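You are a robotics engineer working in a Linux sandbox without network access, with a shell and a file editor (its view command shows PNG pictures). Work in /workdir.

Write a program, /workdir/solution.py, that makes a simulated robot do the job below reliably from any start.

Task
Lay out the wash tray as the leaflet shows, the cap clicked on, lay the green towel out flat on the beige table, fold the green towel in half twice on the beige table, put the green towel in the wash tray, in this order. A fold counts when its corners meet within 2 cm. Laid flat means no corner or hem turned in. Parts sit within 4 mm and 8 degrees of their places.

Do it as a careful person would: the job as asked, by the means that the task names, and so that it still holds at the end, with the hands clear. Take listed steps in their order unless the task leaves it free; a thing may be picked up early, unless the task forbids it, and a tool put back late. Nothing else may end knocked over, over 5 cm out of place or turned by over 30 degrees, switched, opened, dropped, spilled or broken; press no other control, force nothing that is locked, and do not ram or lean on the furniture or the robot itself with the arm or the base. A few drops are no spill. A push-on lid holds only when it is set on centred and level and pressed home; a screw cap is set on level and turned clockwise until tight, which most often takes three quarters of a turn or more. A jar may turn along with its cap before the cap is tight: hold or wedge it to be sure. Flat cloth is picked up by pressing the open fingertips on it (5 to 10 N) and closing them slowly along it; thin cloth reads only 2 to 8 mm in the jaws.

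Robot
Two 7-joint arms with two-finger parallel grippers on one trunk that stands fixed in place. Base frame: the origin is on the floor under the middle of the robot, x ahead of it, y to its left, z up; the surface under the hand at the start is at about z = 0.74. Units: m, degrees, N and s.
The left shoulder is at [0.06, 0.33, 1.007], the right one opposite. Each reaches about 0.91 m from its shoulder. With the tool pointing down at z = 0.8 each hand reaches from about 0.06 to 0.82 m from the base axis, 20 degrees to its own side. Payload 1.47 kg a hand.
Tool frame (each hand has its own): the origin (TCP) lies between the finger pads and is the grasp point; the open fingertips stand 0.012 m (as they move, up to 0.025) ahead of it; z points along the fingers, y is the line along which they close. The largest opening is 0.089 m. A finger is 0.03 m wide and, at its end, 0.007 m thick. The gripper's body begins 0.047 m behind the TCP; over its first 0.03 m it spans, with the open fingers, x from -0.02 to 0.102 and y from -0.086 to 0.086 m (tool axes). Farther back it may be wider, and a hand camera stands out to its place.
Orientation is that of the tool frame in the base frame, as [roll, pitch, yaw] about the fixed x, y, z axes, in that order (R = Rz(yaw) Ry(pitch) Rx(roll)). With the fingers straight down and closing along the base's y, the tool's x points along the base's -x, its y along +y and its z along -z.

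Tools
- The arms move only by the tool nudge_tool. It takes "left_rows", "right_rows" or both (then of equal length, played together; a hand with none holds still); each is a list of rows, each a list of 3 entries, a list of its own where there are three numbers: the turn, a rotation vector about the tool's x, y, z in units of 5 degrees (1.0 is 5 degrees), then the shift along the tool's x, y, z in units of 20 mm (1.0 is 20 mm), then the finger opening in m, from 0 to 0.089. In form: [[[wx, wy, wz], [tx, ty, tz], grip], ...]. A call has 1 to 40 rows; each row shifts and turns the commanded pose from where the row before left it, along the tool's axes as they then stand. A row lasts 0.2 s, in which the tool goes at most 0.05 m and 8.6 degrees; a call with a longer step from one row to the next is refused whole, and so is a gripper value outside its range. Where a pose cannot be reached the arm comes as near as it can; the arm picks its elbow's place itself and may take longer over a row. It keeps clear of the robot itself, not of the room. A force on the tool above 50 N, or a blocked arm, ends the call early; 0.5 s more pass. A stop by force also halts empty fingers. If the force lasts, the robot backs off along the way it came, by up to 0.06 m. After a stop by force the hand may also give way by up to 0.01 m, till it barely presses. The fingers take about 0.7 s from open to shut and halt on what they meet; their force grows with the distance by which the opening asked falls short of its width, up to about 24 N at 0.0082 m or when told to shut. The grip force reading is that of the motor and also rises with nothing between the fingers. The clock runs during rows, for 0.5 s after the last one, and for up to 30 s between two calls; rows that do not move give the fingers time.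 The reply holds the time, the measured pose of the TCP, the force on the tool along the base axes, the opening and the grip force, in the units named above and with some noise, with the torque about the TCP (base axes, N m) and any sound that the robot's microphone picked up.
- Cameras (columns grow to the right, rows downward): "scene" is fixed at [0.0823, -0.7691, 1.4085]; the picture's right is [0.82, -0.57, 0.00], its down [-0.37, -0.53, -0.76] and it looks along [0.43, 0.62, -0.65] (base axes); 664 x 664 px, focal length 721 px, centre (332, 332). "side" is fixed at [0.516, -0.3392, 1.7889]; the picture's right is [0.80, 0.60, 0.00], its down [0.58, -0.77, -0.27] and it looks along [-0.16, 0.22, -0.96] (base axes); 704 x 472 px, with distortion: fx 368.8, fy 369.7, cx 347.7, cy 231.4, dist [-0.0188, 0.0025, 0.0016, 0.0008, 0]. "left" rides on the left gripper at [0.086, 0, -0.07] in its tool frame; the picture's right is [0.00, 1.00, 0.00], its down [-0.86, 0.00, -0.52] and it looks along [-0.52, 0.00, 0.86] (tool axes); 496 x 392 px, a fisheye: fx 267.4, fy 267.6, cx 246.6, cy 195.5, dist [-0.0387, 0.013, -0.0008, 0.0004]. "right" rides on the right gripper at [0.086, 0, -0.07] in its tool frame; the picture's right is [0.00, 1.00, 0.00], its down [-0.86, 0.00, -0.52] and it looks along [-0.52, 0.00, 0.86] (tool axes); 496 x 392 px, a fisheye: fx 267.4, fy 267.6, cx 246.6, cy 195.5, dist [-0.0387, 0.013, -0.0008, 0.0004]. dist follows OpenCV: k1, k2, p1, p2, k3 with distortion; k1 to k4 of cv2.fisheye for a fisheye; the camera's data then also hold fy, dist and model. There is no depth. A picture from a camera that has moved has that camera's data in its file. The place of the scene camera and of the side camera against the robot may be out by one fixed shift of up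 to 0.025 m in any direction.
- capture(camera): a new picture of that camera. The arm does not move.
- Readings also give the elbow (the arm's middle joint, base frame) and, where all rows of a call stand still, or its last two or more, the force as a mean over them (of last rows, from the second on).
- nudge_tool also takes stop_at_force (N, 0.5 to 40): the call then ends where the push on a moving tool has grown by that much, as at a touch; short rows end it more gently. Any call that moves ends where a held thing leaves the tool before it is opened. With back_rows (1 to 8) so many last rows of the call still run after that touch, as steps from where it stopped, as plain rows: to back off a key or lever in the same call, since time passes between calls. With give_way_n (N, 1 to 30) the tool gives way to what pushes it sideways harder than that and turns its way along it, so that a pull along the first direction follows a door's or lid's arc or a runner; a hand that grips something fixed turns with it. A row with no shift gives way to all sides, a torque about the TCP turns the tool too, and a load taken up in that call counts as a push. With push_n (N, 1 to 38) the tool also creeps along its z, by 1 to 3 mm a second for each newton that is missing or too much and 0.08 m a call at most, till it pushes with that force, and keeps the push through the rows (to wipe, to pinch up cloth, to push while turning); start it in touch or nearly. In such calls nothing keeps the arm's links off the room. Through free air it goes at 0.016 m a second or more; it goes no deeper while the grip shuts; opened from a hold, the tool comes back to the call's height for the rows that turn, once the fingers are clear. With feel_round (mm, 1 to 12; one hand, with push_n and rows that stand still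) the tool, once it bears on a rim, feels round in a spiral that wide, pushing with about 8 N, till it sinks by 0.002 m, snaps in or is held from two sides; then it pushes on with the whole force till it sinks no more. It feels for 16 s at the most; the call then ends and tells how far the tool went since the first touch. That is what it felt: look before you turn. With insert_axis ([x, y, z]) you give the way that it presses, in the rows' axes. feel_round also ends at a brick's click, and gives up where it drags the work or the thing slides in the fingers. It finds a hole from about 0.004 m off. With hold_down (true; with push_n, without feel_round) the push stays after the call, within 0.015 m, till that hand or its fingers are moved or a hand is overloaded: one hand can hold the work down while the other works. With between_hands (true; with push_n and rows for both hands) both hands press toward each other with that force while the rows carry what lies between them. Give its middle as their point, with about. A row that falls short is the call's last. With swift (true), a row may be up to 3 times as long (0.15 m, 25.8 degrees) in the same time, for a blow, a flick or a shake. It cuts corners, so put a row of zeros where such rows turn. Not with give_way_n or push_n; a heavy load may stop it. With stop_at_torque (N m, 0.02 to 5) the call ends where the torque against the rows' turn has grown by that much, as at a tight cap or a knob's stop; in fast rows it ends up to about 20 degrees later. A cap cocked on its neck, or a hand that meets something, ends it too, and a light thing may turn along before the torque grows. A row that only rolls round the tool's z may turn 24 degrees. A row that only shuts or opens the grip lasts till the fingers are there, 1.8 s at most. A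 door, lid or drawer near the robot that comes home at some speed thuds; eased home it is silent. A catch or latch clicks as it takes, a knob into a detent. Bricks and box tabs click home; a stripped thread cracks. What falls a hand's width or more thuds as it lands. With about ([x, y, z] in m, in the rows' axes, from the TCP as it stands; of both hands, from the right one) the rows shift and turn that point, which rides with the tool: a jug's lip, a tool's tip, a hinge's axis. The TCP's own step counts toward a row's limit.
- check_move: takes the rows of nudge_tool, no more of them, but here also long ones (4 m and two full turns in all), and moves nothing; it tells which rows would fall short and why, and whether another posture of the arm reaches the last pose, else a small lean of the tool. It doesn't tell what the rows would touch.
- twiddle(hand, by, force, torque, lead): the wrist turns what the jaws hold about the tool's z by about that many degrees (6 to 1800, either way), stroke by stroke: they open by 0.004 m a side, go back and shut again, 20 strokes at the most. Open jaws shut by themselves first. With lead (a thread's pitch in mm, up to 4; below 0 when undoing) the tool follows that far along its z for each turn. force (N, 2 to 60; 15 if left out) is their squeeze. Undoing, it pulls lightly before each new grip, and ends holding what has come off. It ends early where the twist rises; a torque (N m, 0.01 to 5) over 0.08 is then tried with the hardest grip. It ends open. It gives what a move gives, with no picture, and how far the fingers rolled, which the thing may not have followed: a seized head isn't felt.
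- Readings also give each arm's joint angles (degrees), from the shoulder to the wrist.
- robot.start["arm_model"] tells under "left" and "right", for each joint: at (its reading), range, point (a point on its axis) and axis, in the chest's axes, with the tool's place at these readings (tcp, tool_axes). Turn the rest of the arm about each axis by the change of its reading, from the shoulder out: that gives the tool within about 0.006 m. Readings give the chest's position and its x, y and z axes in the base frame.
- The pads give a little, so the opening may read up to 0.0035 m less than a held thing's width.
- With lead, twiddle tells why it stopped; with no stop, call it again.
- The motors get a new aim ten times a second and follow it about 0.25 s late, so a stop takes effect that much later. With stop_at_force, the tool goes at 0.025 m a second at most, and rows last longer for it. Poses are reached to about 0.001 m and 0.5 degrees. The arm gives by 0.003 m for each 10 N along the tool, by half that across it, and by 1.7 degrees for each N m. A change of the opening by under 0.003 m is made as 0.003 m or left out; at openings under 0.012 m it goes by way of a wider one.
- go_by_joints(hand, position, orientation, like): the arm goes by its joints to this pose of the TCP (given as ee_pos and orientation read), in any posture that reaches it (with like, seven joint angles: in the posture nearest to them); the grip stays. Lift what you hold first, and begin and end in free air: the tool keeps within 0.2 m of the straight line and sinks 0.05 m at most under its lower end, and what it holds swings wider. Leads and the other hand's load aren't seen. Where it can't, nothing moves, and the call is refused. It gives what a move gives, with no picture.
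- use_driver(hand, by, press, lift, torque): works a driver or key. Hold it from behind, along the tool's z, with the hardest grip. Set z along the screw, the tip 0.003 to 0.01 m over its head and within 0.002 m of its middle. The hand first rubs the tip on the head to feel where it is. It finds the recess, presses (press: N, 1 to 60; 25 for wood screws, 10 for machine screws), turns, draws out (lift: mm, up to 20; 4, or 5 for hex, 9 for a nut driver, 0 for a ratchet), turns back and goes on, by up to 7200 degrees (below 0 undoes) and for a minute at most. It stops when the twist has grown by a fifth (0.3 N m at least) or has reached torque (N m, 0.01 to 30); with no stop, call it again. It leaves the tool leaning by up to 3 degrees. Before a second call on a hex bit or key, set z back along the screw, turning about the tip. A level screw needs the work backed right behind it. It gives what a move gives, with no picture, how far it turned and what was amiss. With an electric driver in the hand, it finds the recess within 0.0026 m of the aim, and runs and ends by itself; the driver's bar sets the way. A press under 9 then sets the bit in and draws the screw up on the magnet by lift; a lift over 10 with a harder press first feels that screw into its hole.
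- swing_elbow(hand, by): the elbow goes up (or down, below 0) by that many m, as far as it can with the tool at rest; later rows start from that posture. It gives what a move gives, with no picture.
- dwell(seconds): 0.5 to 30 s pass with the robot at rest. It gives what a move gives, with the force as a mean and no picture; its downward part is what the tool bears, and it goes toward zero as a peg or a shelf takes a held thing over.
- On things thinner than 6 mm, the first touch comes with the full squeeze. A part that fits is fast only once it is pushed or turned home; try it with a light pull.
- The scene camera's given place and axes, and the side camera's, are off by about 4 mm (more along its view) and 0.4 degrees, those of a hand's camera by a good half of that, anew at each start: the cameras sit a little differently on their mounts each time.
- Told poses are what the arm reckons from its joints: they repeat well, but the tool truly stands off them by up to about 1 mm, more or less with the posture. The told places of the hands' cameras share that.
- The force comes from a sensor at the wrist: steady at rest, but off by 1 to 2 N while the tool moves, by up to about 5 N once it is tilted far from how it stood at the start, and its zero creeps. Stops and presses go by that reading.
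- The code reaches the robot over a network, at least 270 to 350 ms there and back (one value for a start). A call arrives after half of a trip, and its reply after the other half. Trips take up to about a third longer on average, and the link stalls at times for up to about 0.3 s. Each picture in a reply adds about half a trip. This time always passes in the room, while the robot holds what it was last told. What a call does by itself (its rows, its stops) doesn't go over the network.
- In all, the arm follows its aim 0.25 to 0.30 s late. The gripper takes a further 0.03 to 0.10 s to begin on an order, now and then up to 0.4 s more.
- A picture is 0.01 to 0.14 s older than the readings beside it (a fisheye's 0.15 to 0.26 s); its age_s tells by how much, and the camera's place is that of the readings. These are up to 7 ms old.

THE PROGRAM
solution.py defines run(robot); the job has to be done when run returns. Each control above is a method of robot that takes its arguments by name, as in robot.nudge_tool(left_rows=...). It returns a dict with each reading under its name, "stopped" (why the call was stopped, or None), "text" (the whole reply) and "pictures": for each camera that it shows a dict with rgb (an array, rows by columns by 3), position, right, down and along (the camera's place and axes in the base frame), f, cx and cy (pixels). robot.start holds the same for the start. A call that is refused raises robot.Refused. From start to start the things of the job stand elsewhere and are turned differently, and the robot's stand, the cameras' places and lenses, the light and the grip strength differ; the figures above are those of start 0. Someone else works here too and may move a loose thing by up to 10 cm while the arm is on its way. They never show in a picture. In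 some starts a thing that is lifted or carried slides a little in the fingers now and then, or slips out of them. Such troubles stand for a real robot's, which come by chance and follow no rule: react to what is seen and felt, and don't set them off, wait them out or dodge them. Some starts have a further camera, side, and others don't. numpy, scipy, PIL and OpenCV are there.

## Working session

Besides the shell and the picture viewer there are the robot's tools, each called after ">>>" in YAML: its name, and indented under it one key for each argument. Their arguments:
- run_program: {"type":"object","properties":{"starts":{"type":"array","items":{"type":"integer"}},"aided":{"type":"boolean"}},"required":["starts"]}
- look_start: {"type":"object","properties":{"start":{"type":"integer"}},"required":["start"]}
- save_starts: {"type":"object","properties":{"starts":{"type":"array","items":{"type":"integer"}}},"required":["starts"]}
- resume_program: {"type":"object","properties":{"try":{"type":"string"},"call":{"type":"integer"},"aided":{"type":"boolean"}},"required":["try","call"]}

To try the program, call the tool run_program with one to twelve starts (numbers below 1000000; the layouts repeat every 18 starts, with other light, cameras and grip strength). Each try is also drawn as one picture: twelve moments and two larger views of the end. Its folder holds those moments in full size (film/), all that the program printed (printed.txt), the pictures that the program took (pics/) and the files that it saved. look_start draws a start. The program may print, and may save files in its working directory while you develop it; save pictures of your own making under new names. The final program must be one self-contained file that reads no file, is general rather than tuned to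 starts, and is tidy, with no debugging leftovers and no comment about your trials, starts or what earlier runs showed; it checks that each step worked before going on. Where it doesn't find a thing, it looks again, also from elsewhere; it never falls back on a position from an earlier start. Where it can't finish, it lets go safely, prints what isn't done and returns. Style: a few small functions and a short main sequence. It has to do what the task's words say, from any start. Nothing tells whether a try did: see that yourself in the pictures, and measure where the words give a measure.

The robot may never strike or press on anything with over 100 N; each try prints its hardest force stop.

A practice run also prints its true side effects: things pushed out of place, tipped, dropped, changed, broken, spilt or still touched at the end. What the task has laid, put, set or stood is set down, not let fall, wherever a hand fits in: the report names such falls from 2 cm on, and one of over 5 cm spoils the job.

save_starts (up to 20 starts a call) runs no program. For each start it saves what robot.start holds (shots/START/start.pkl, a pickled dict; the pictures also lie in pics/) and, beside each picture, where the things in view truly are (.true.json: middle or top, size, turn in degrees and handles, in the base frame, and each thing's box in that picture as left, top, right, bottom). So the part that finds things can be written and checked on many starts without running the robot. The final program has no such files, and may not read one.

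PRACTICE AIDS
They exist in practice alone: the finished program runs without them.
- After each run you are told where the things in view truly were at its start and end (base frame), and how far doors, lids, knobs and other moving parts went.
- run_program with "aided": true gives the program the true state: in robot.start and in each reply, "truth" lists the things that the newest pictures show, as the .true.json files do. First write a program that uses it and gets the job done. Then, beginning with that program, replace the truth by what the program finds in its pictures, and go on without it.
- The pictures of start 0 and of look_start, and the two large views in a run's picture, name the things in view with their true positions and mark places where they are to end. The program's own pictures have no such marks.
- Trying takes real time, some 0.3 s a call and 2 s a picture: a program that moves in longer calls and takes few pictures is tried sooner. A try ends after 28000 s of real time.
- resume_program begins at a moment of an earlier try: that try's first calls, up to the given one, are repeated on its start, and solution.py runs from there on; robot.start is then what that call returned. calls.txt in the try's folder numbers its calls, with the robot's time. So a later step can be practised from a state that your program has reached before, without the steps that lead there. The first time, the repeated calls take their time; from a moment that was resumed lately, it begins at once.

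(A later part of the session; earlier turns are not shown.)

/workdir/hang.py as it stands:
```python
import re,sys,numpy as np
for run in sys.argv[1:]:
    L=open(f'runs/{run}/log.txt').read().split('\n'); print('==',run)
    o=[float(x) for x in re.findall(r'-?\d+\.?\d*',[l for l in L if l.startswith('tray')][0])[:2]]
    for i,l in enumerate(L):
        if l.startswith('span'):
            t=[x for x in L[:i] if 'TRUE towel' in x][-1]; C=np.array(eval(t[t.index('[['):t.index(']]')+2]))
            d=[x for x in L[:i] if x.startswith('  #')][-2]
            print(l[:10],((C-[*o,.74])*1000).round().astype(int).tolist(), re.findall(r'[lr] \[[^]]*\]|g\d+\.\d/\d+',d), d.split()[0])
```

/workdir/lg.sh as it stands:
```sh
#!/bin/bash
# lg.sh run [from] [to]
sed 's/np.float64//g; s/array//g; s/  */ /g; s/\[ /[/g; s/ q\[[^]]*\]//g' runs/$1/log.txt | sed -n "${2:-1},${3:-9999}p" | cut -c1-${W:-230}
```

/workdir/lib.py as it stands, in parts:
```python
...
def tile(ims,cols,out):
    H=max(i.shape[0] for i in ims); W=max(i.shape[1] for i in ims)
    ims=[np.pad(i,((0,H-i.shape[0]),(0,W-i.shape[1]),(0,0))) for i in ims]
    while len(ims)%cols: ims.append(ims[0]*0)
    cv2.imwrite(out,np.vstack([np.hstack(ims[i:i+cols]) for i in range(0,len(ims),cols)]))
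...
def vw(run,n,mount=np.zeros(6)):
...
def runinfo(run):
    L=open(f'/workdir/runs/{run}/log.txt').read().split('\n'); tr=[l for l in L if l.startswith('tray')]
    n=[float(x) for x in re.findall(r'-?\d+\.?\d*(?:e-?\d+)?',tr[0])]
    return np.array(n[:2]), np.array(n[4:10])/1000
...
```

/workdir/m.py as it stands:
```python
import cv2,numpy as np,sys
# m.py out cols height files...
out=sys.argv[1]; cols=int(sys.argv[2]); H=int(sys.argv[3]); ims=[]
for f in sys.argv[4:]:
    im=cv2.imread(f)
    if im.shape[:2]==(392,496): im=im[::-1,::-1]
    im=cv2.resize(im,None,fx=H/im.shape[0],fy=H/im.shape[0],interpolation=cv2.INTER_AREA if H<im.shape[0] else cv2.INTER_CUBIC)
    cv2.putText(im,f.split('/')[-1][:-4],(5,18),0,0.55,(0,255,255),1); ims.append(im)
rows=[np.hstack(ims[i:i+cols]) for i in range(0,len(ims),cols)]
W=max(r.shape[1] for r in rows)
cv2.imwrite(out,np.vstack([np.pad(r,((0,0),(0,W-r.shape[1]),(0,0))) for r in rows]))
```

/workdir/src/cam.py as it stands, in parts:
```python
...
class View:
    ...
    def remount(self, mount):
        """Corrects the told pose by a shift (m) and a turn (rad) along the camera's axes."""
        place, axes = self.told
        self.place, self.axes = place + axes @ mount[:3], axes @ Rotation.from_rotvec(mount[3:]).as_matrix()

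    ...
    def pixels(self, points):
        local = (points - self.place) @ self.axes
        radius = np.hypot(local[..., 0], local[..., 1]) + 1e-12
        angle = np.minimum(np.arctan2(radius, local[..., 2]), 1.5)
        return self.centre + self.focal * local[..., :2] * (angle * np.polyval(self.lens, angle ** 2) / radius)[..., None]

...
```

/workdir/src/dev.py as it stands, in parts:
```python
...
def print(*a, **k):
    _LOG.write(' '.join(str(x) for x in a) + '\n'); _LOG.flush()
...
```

View /workdir/v/c.png

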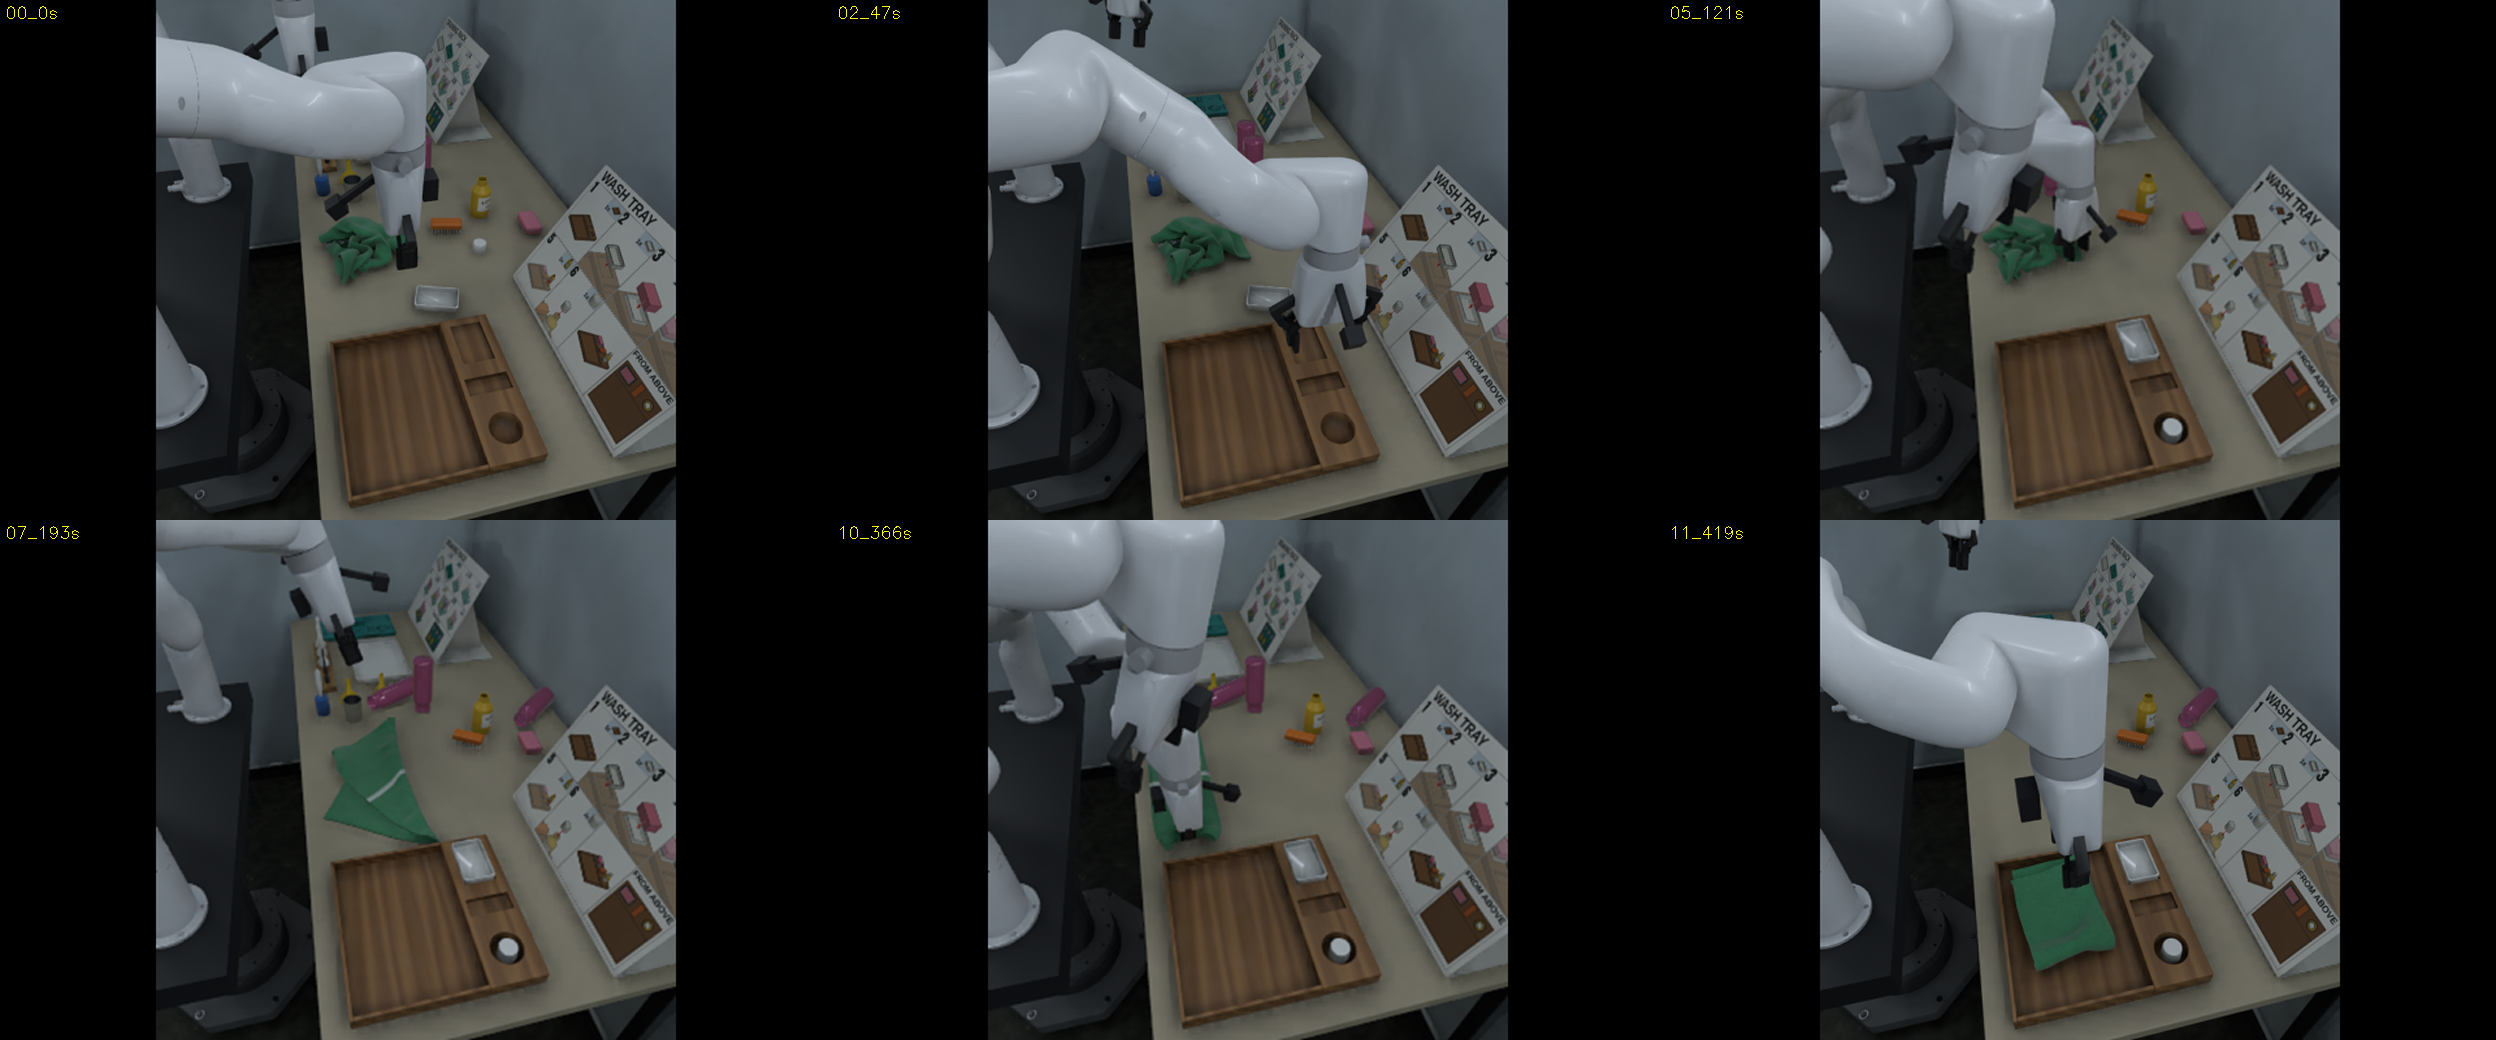

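```bash
cd /workdir && W=330 ./lg.sh 017_start4 84 128 | grep -v TRUE; sed -n 60,84p runs/017_start4/calls.txt | cut -c1-150; python3 m.py v/c.png 1 600 runs/017_start4/film/06*.png
```

```text
 #59 133.2 (9.7) nudge {'push_n': 7} l [0.5487, -0.0524, 0.7678] F[0.87, 1.19, 7.42] g8.8/5 
 #60 134.9 (6.5) nudge l [0.5482, -0.0526, 0.7678] F[0.9, 0.0, 6.1] g3.7/26 
pinch left 0.052 0.0037 25.8 0.027800000000000047
 #61 143.7 (38.5) nudge l [0.3864, 0.0624, 0.9948] F[-0.2, 0.0, -0.1] g3.1/26 
 #62 145.3 (5.7) nudge l [0.3849, 0.1262, 0.9386] F[-0.3, 0.1, -0.1] g3.1/26 
 #63 150.0 (11.8) go_by r [0.4363, -0.2138, 1.0093] F[0.0, 0.3, -0.3] g88.7/0 
 #64 151.1 (3.4) nudge r [0.4358, -0.2147, 0.9905] F[-0.1, 0.3, -0.2] g88.7/0 
 #65 capture right real 307 took 2.7
tail (([-0.169 , 0.2381]), (95.04265742276695), (-105.48394189279672), 1)
 #66 152.7 (5.2) nudge r [0.4356, -0.2146, 1.0103] F[-0.1, 0.6, -0.3] g88.7/0 
 #67 155.1 (7.4) go_by r [0.3342, -0.1754, 1.0104] F[0.1, 0.3, 0.1] g88.7/0 
 #68 157.0 (4.9) nudge r [0.334, -0.1763, 0.7997] F[0.1, 0.6, 0.0] g52.0/0 
 #69 159.6 (7.1) nudge {'stop_at_force': 5} r [0.3351, -0.1753, 0.7669] F[-0.3, 0.2, 2.6] g52.0/0 STOP
 #70 162.2 (12.1) nudge {'push_n': 7} r [0.3361, -0.1743, 0.7687] F[0.15, 0.53, 7.67] g6.8/3 
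 #71 164.3 (8.9) nudge r [0.335, -0.1751, 0.7689] F[0.4, 1.0, 3.0] g4.4/26 
pinch right 0.052 0.0044 25.7 0.028900000000000037
 #72 167.5 (16.0) nudge l [0.3708, 0.0878, 1.0601] F[0.0, 0.0, -0.3] g3.1/26 r [0.3712, -0.217, 1.0583] F[-0.2, 0.8, 0.0] g4.4/26 
 #73 171.6 (10.8) nudge {'stop_at_force': 2.5} l [0.371, 0.165, 1.0599] F[0.1, -2.0, -0.2] g3.1/26 r [0.371, -0.2945, 1.0585] F[0.0, 2.1, -0.2] g4.4/26 
 #74 172.9 (4.6) dwell {'seconds': 0.5} 
span 0.45910217816952253
 #75 174.5 (5.3) nudge l [0.3105, 0.1323, 0.9897] F[-0.1, -0.2, -0.2] g3.1/26 r [0.3104, -0.2597, 0.9906] F[0.1, 0.7, -0.1] g4.4/26 
 #76 177.4 (10.7) nudge l [0.5509, 0.1293, 0.7708] F[-0.6, 0.1, 2.2] g3.1/26 r [0.5518, -0.2583, 0.7715] F[-1.2, 0.4, 4.8] g4.1/26 
 #77 180.5 (10.8) nudge l [0.5506, 0.1306, 0.7696] F[0.23, -0.24, 2.03] g52.0/0 r [0.5526, -0.2581, 0.7725] F[0.25, 0.43, 1.12] g52.0/0 heard: thud
 #78 182.9 (4.7) nudge l [0.5501, 0.129, 1.0104] F[-0.1, 0.1, -0.1] g52.0/0 r [0.5479, -0.2595, 1.0064] F[-0.2, 0.2, -0.2] g52.0/0 
 #79 189.3 (5.8) go_by l [0.3597, 0.3998, 1.1001] F[-0.4, 0.3, 0.5] g52.0/0 
 #80 192.9 (3.1) go_by r [0.4358, -0.0641, 1.0796] F[0.1, 0.6, 0.1] g52.0/0 
 #81 193.9 (2.5) nudge r [0.4357, -0.064, 1.0796] F[0.1, 0.5, -0.1] g88.7/0 
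 #82 capture right real 429 took 2.1
60 134.9 s nudge_tool
61 143.7 s nudge_tool
62 145.3 s nudge_tool
63 150.0 s go_by_joints
64 151.1 s nudge_tool
65 151.4 s capture
66 152.7 s nudge_tool
67 155.1 s go_by_joints
68 157.0 s nudge_tool
69 159.6 s nudge_tool
70 162.2 s nudge_tool
71 164.3 s nudge_tool
72 167.5 s nudge_tool
73 171.6 s nudge_tool
74 172.9 s dwell
75 174.5 s nudge_tool
76 177.4 s nudge_tool
77 180.5 s nudge_tool
78 182.9 s nudge_tool
79 189.3 s go_by_joints
80 192.9 s go_by_joints
81 193.9 s nudge_tool
82 194.3 s capture
83 198.1 s go_by_joints
84 200.0 s nudge_tool
```

```bash
cd /workdir && python3 - <<'E'
exec(open('lib.py').read())
ims=[]
for run,ns in (('017_start2',(129,147,160)),('017_start4',(148,166,179)),('017_start12',(140,158,171))):
    origin,mount=runinfo(run)
    for n in ns:
        v=vw(run,n); v.remount(mount if v.hand=='right' else np.zeros(6)); C=np.array(v.truth['green towel']['own_corners'])
        c=C[np.argmax(C[:,1])]; p=v.pixels(c); x,y=p.round().astype(int)
        im=np.pad(v.rgb[:,:,::-1],((80,80),(80,80),(0,0)))[y+20:y+140,x+20:x+140]; k=3.5
        im=cv2.resize(im,None,fx=k,fy=k,interpolation=cv2.INTER_CUBIC); im=np.clip(im*1.6,0,255).astype(np.uint8)
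        for i,q in enumerate(v.pixels(C)): cv2.circle(im,tuple(((q-[x-60,y-60]+0.5)*k).astype(int).tolist()),2,(0,0,255),-1)
        ims.append(im[::-1,::-1])
tile(ims,3,'v/c.png')
E
```

```text
(no output)
```

View /workdir/v/c.png

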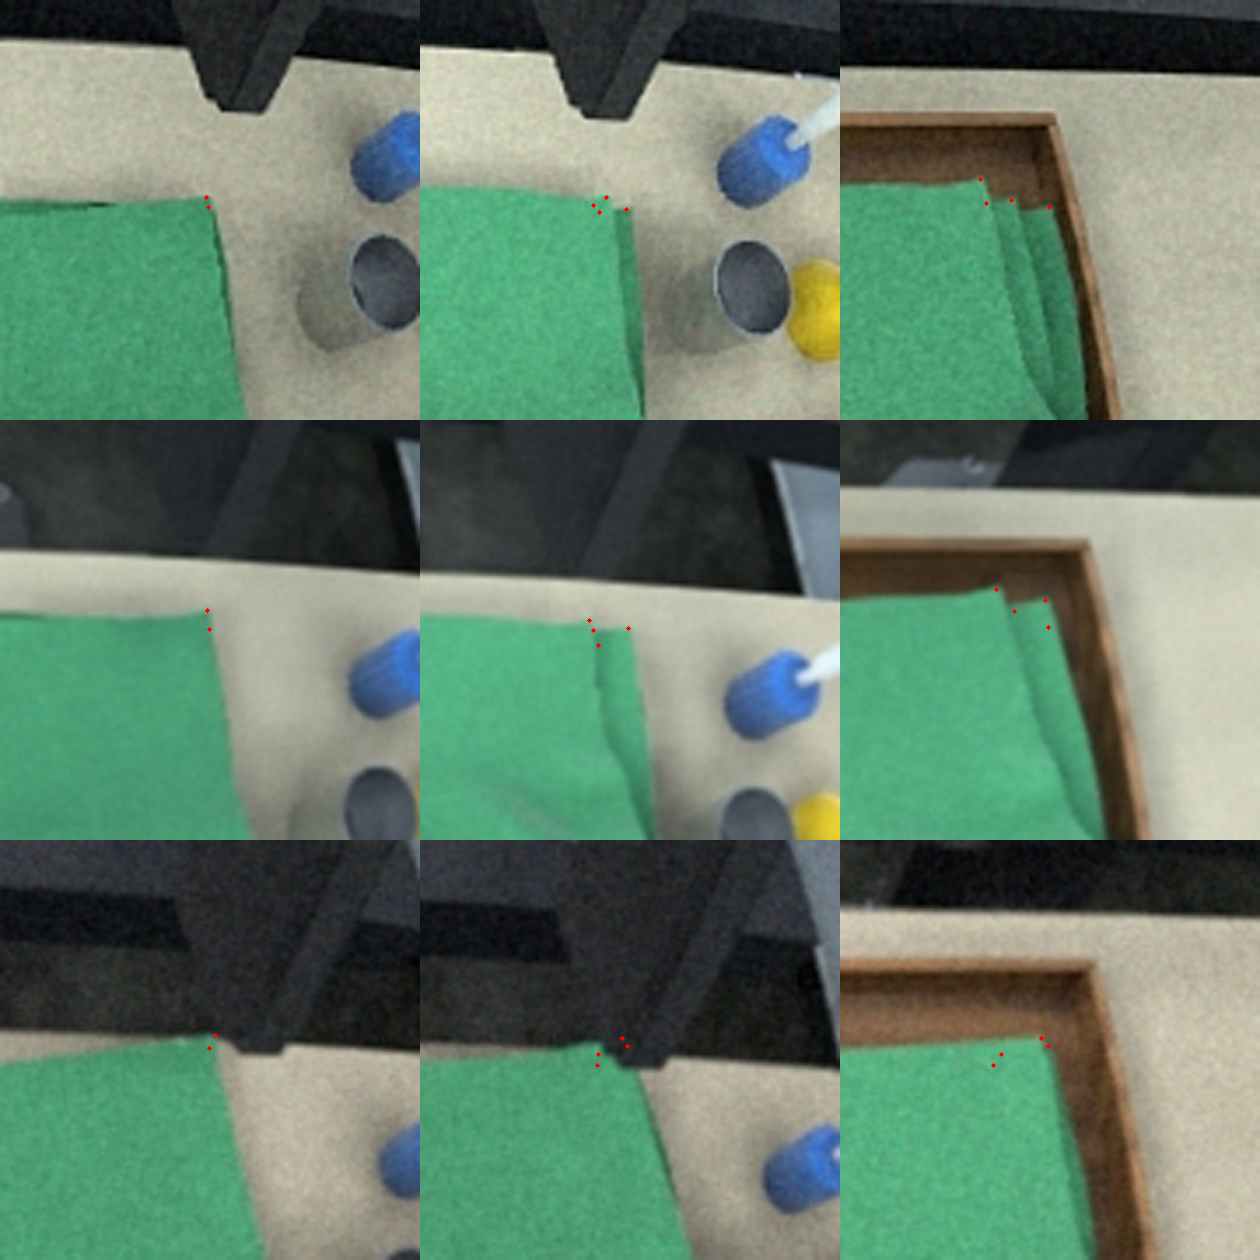

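```bash
cd /workdir && python3 hang.py 017_start2 017_start12 017_start4 017_start17 017_start3 | cut -c1-210; grep -n 'span' runs/017_start2/log.txt; W=250 ./lg.sh 017_start2 128 150
```

```text
== 017_start2
span 0.416 [[-78, 506, 191], [-81, 612, 304], [-93, 324, 113], [-75, 137, 303]] ['l [0.3145, 0.1949, 1.0605]', 'g7.2/20', 'r [0.3146, -0.2214, 1.0594]', 'g4.3/22'] #54
span 0.363 [[138, 584, 295], [117, 606, 56], [121, 222, 27], [138, 181, 293]] ['l [0.5353, 0.1695, 1.0581]', 'g4.3/22', 'r [0.5343, -0.194, 1.0601]', 'g3.5/3'] #75
span 0.360 [[137, 575, 296], [136, 578, 55], [132, 182, 54], [137, 175, 298]] ['l [0.5346, 0.1665, 1.0599]', 'g4.3/22', 'r [0.5341, -0.1943, 1.0601]', 'g5.2/15'] #96
== 017_start12
span 0.374 [[-127, 508, 167], [-124, 588, 311], [-127, 279, 123], [-122, 192, 291]] ['l [0.3208, 0.2705, 1.0588]', 'g8.1/24', 'r [0.3224, -0.1046, 1.0591]', 'g8.3/25'] #63
span 0.365 [[95, 585, 295], [92, 547, 52], [15, 218, 143], [94, 213, 302]] ['l [0.5411, 0.268, 1.0577]', 'g6.5/5', 'r [0.5402, -0.0977, 1.0597]', 'g6.0/11'] #86
span 0.349 [[82, 576, 289], [97, 586, 71], [76, 202, 57], [94, 184, 292]] ['l [0.5399, 0.2592, 1.0602]', 'g4.4/28', 'r [0.5405, -0.0899, 1.0597]', 'g4.7/28'] #107
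== 017_start4
span 0.459 [[-114, 300, 111], [-134, 118, 303], [-125, 471, 159], [-130, 644, 293]] ['l [0.371, 0.165, 1.0599]', 'g3.1/26', 'r [0.371, -0.2945, 1.0585]', 'g4.4/26'] #73
span 0.375 [[-157, 278, 3], [41, 156, 27], [-101, 480, 3], [43, 611, 9]] ['l [0.5922, 0.1238, 1.0591]', 'g10.9/26', 'r [0.5911, -0.2523, 1.0587]', 'g4.1/25'] #94
span 0.336 [[91, 211, 23], [-138, 173, 5], [-122, 558, 3], [91, 595, 3]] ['l [0.3709, 0.104, 1.0594]', 'g4.4/26', 'r [0.3708, -0.2325, 1.0587]', 'g4.8/26'] #115
== 017_start17
span 0.458 [[-82, 306, 116], [-84, 115, 304], [-76, 455, 118], [-85, 636, 314]] ['l [0.3163, 0.3134, 1.0596]', 'g2.9/28', 'r [0.3162, -0.1456, 1.0601]', 'g4.1/28'] #89
span 0.360 [[156, 194, 53], [135, 190, 310], [140, 581, 301], [119, 586, 54]] ['l [0.5363, 0.2655, 1.0573]', 'g4.8/19', 'r [0.535, -0.0948, 1.0585]', 'g2.4/28'] #110
span shake [[104, 182, 61], [136, 194, 310], [139, 577, 302], [61, 575, 67]] [] #111
== 017_start3
span 0.331 [[238, 407, 128], [126, 532, 280], [128, 365, 118], [165, 210, 255]] ['l [0.5348, 0.1512, 1.0594]', 'g8.0/26', 'r [0.535, -0.1801, 1.0576]', 'g7.3/12'] #80
span 0.457 [[-84, 638, 316], [-101, 454, 114], [-80, 118, 308], [-78, 312, 113]] ['l [0.3145, 0.2154, 1.0594]', 'g4.9/28', 'r [0.3147, -0.2424, 1.0594]', 'g4.9/28'] #107
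span 0.343 [[120, 581, 57], [138, 573, 300], [136, 178, 309], [109, 192, 99]] ['l [0.5341, 0.1582, 1.059]', 'g4.6/28', 'r [0.535, -0.1852, 1.0599]', 'g7.7/11'] #132
span shake [[70, 546, 71], [138, 568, 300], [136, 182, 309], [66, 210, 108]] [] #133
span 0.357 [[132, 569, 55], [140, 577, 297], [132, 180, 311], [140, 186, 98]] ['l [0.5357, 0.1649, 1.0586]', 'g4.9/28', 'r [0.5348, -0.1923, 1.0602]', 'g3.8/28'] #154
span shake [[64, 557, 72], [138, 573, 298], [132, 184, 310], [140, 179, 95]] [] #155
81:span 0.416001742784811
121:span 0.3635061209938561
162:span 0.36080055432329927
 #80 198.0 (6.6) nudge l [0.3059, 0.1677, 1.0087] F[0.4, 0.2, -0.3] g46.4/0 r [0.3154, -0.1929, 1.0099] F[-0.4, -0.4, 0.9] g39.7/0 
 TRUE towel [[0.295, 0.19, 0.743], [0.567, 0.213, 0.743], [0.522, -0.177, 0.743], [0.32, -0.201, 0.749]] 0.763 0.93 
 #81 201.3 (5.1) go_by l [0.3603, 0.4004, 1.0996] F[-0.1, -0.1, 0.1] g46.4/0 
 #82 203.6 (3.5) go_by r [0.38, -0.0134, 1.0799] F[0.6, -0.6, 0.9] g39.7/0 
 #83 205.2 (2.6) nudge r [0.3802, -0.014, 1.0798] F[0.3, -0.9, 1.0] g88.7/0 
 #84 capture right real 515 took 2.7
RESULT spread real 515 [[-101, 580], [171, 603], [126, 213], [-76, 189]] z [3, 3, 3, 9] d01,12,23,30,02,13 [272, 392, 203, 391, 431, 482] 23 0.93
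 SEEN area 0.98 crease 0.11 [([-78, 189], 89, 3), ([165, 203], 92, 5), ([174, 608], 86, 5), ([-101, 586], 93, 4)]
FLAT False
lay_by [([-0.0749, 0.1877]), ([-0.0994, 0.5814])] [((3.5594153592457474), (-1.0), (93.55941535924576))]
 #85 209.3 (6.1) go_by r [0.3396, -0.1792, 1.0102] F[0.1, -0.3, 0.5] g88.7/0 
 #86 211.2 (4.7) nudge r [0.3387, -0.1781, 0.7999] F[-0.2, -0.2, 0.5] g46.1/0 
 #87 213.9 (7.6) nudge {'stop_at_force': 5} r [0.3399, -0.1788, 0.7659] F[-0.5, 0.1, 3.4] g46.1/0 STOP
 TRUE towel [[0.295, 0.19, 0.743], [0.567, 0.213, 0.743], [0.522, -0.177, 0.743], [0.323, -0.201, 0.744]] 0.763 0.93 
 #88 216.6 (11.3) nudge {'push_n': 7} r [0.3567, -0.1772, 0.7677] F[-2.3, -0.1, 8.5] g9.3/2 
 TRUE towel [[0.295, 0.189, 0.743], [0.567, 0.213, 0.743], [0.521, -0.176, 0.743], [0.357, -0.198, 0.745]] 0.763 0.91 
 #89 217.9 (6.8) nudge r [0.3589, -0.1773, 0.768] F[-1.1, -0.3, 4.5] g5.5/16 
 TRUE towel [[0.294, 0.189, 0.743], [0.567, 0.213, 0.743], [0.521, -0.176, 0.743], [0.36, -0.198, 0.745]] 0.764 0.9 
pinch right 0.046 0.0055 15.6 0.028000000000000025
 #90 221.1 (18.8) go_by l [0.3166, 0.1778, 1.0096] F[0.1, 0.1, 0.4] g46.4/0 
 #91 223.1 (11.2) nudge l [0.3174, 0.1765, 0.7998] F[0.3, -0.2, 0.1] g46.4/0 
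 #92 225.7 (16.8) nudge {'stop_at_force': 5} l [0.3181, 0.1768, 0.7676] F[-0.2, 0.7, 3.0] g44.7/1 STOP
 TRUE towel [[0.295, 0.188, 0.741], [0.567, 0.213, 0.743], [0.521, -0.176, 0.743], [0.36, -0.198, 0.746]] 0.764 0.9 
```

```bash
cd /workdir && python3 - <<'E'
import re,glob
for f in sorted(glob.glob('runs/017_*/log.txt')):
    L=[l for l in open(f).read().split('\n') if 'TRUE' not in l]; out=[]
    for i,l in enumerate(L):
        if l.startswith('pinch'):
            h=l.split()[1][0]
            def g(x):
                m=re.search(h+r' \[[^]]*, ([\d.]+)\] F\[[^]]*, (-?[\d.]+)\] g([\d.]+/\d+)',x); return m and '%s@%d,%dN'%(m.group(3),(float(m.group(1))-.74)*1000,float(m.group(2)))
            nxt=[g(x) for x in L[i+1:i+12] if g(x)][:2]
            out.append((float(l.split()[4]),h,[g(x) for x in L[i-3:i]],nxt))
    for o in out:
        if o[0]<13: print(f[9:16],*o)
E
grep -o "heard.*\|text.*" runs/017_start2/log.txt | sort | uniq -c | head; grep -h '^  #' runs/017_start*/log.txt | sed 's/.*\] *//' | sed 's/STOP//' | grep -v '^ *$' | grep -v '^  #' | sed 's/[0-9.]\+/N/g' | sort | uniq -c | sort -rn | head
```

```text
start0/ 11.7 l ['39.5/0@33,2N', '13.2/12@32,6N', '7.3/12@34,6N'] ['5.9/10@328,0N', '5.9/9@197,0N']
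start0/ 6.8 l ['51.5/0@29,2N', '10.1/4@31,7N', '7.3/7@31,4N'] ['6.4/6@198,0N']
start0/ 4.9 r ['40.0/0@28,2N', '8.4/1@28,8N', '3.1/5@28,4N'] ['2.8/4@318,0N', '0.8/0@318,0N']
start0/ 12.9 r ['52.1/1@28,2N', '12.0/9@31,7N', '7.3/13@32,6N'] ['6.4/11@316,0N', '6.7/11@316,0N']
start12 11.6 r ['39.5/0@25,0N', '9.1/1@24,4N', '6.5/12@24,2N'] ['6.0/11@319,0N', '6.0/11@318,0N']
start12 9.0 l ['46.3/0@28,1N', '9.9/5@29,6N', '7.5/9@30,4N'] ['6.5/6@318,0N', '6.5/5@317,0N']
start12 3.8 l ['45.5/0@30,1N', '6.5/5@31,6N', '6.5/4@31,4N'] ['6.5/4@93,0N', '6.5/4@130,0N']
start2/ 4.0 r ['40.3/0@51,0N', '8.7/0@47,0N', '4.1/4@49,0N'] ['4.1/4@319,0N', '3.5/3@320,0N']
start2/ 12.5 r ['45.5/0@25,1N', '10.4/5@27,6N', '6.4/12@28,3N'] ['4.9/22@81,0N', '4.9/22@117,0N']
start3/ 11.6 r ['51.4/0@22,0N', '9.5/4@25,4N', '7.7/12@25,2N'] ['7.7/12@319,0N', '7.7/11@319,0N']
start3/ 9.2 l ['44.8/0@27,1N', '10.5/4@27,7N', '6.3/9@28,3N'] ['4.6/28@318,0N', '4.6/28@318,0N']
start3/ 0.0 r ['45.5/0@29,2N', '8.0/1@30,6N', '0.3/0@30,2N'] ['59.5/0@58,0N', '59.8/0@26,2N']
start3/ 10.6 l ['52.2/1@29,3N', '10.5/5@33,7N', '6.6/11@34,6N'] ['6.3/9@136,0N', '6.3/9@197,0N']
start4/ 11.7 l ['45.9/0@26,2N', '8.8/1@27,6N', '6.5/12@28,4N'] ['6.1/11@69,0N', '6.1/11@85,0N']
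      2  stopped in row N (right hand): the held thing left the tool; the commanded pose is now the measured one
      1 left hand out of reach, approached as far as the arm can: row N (row N: the arm is stretched; short by N m and N degrees)
      1 heard: thud
      1  stopped in row N (left hand): the held thing left the tool; the commanded pose is now the measured one
```

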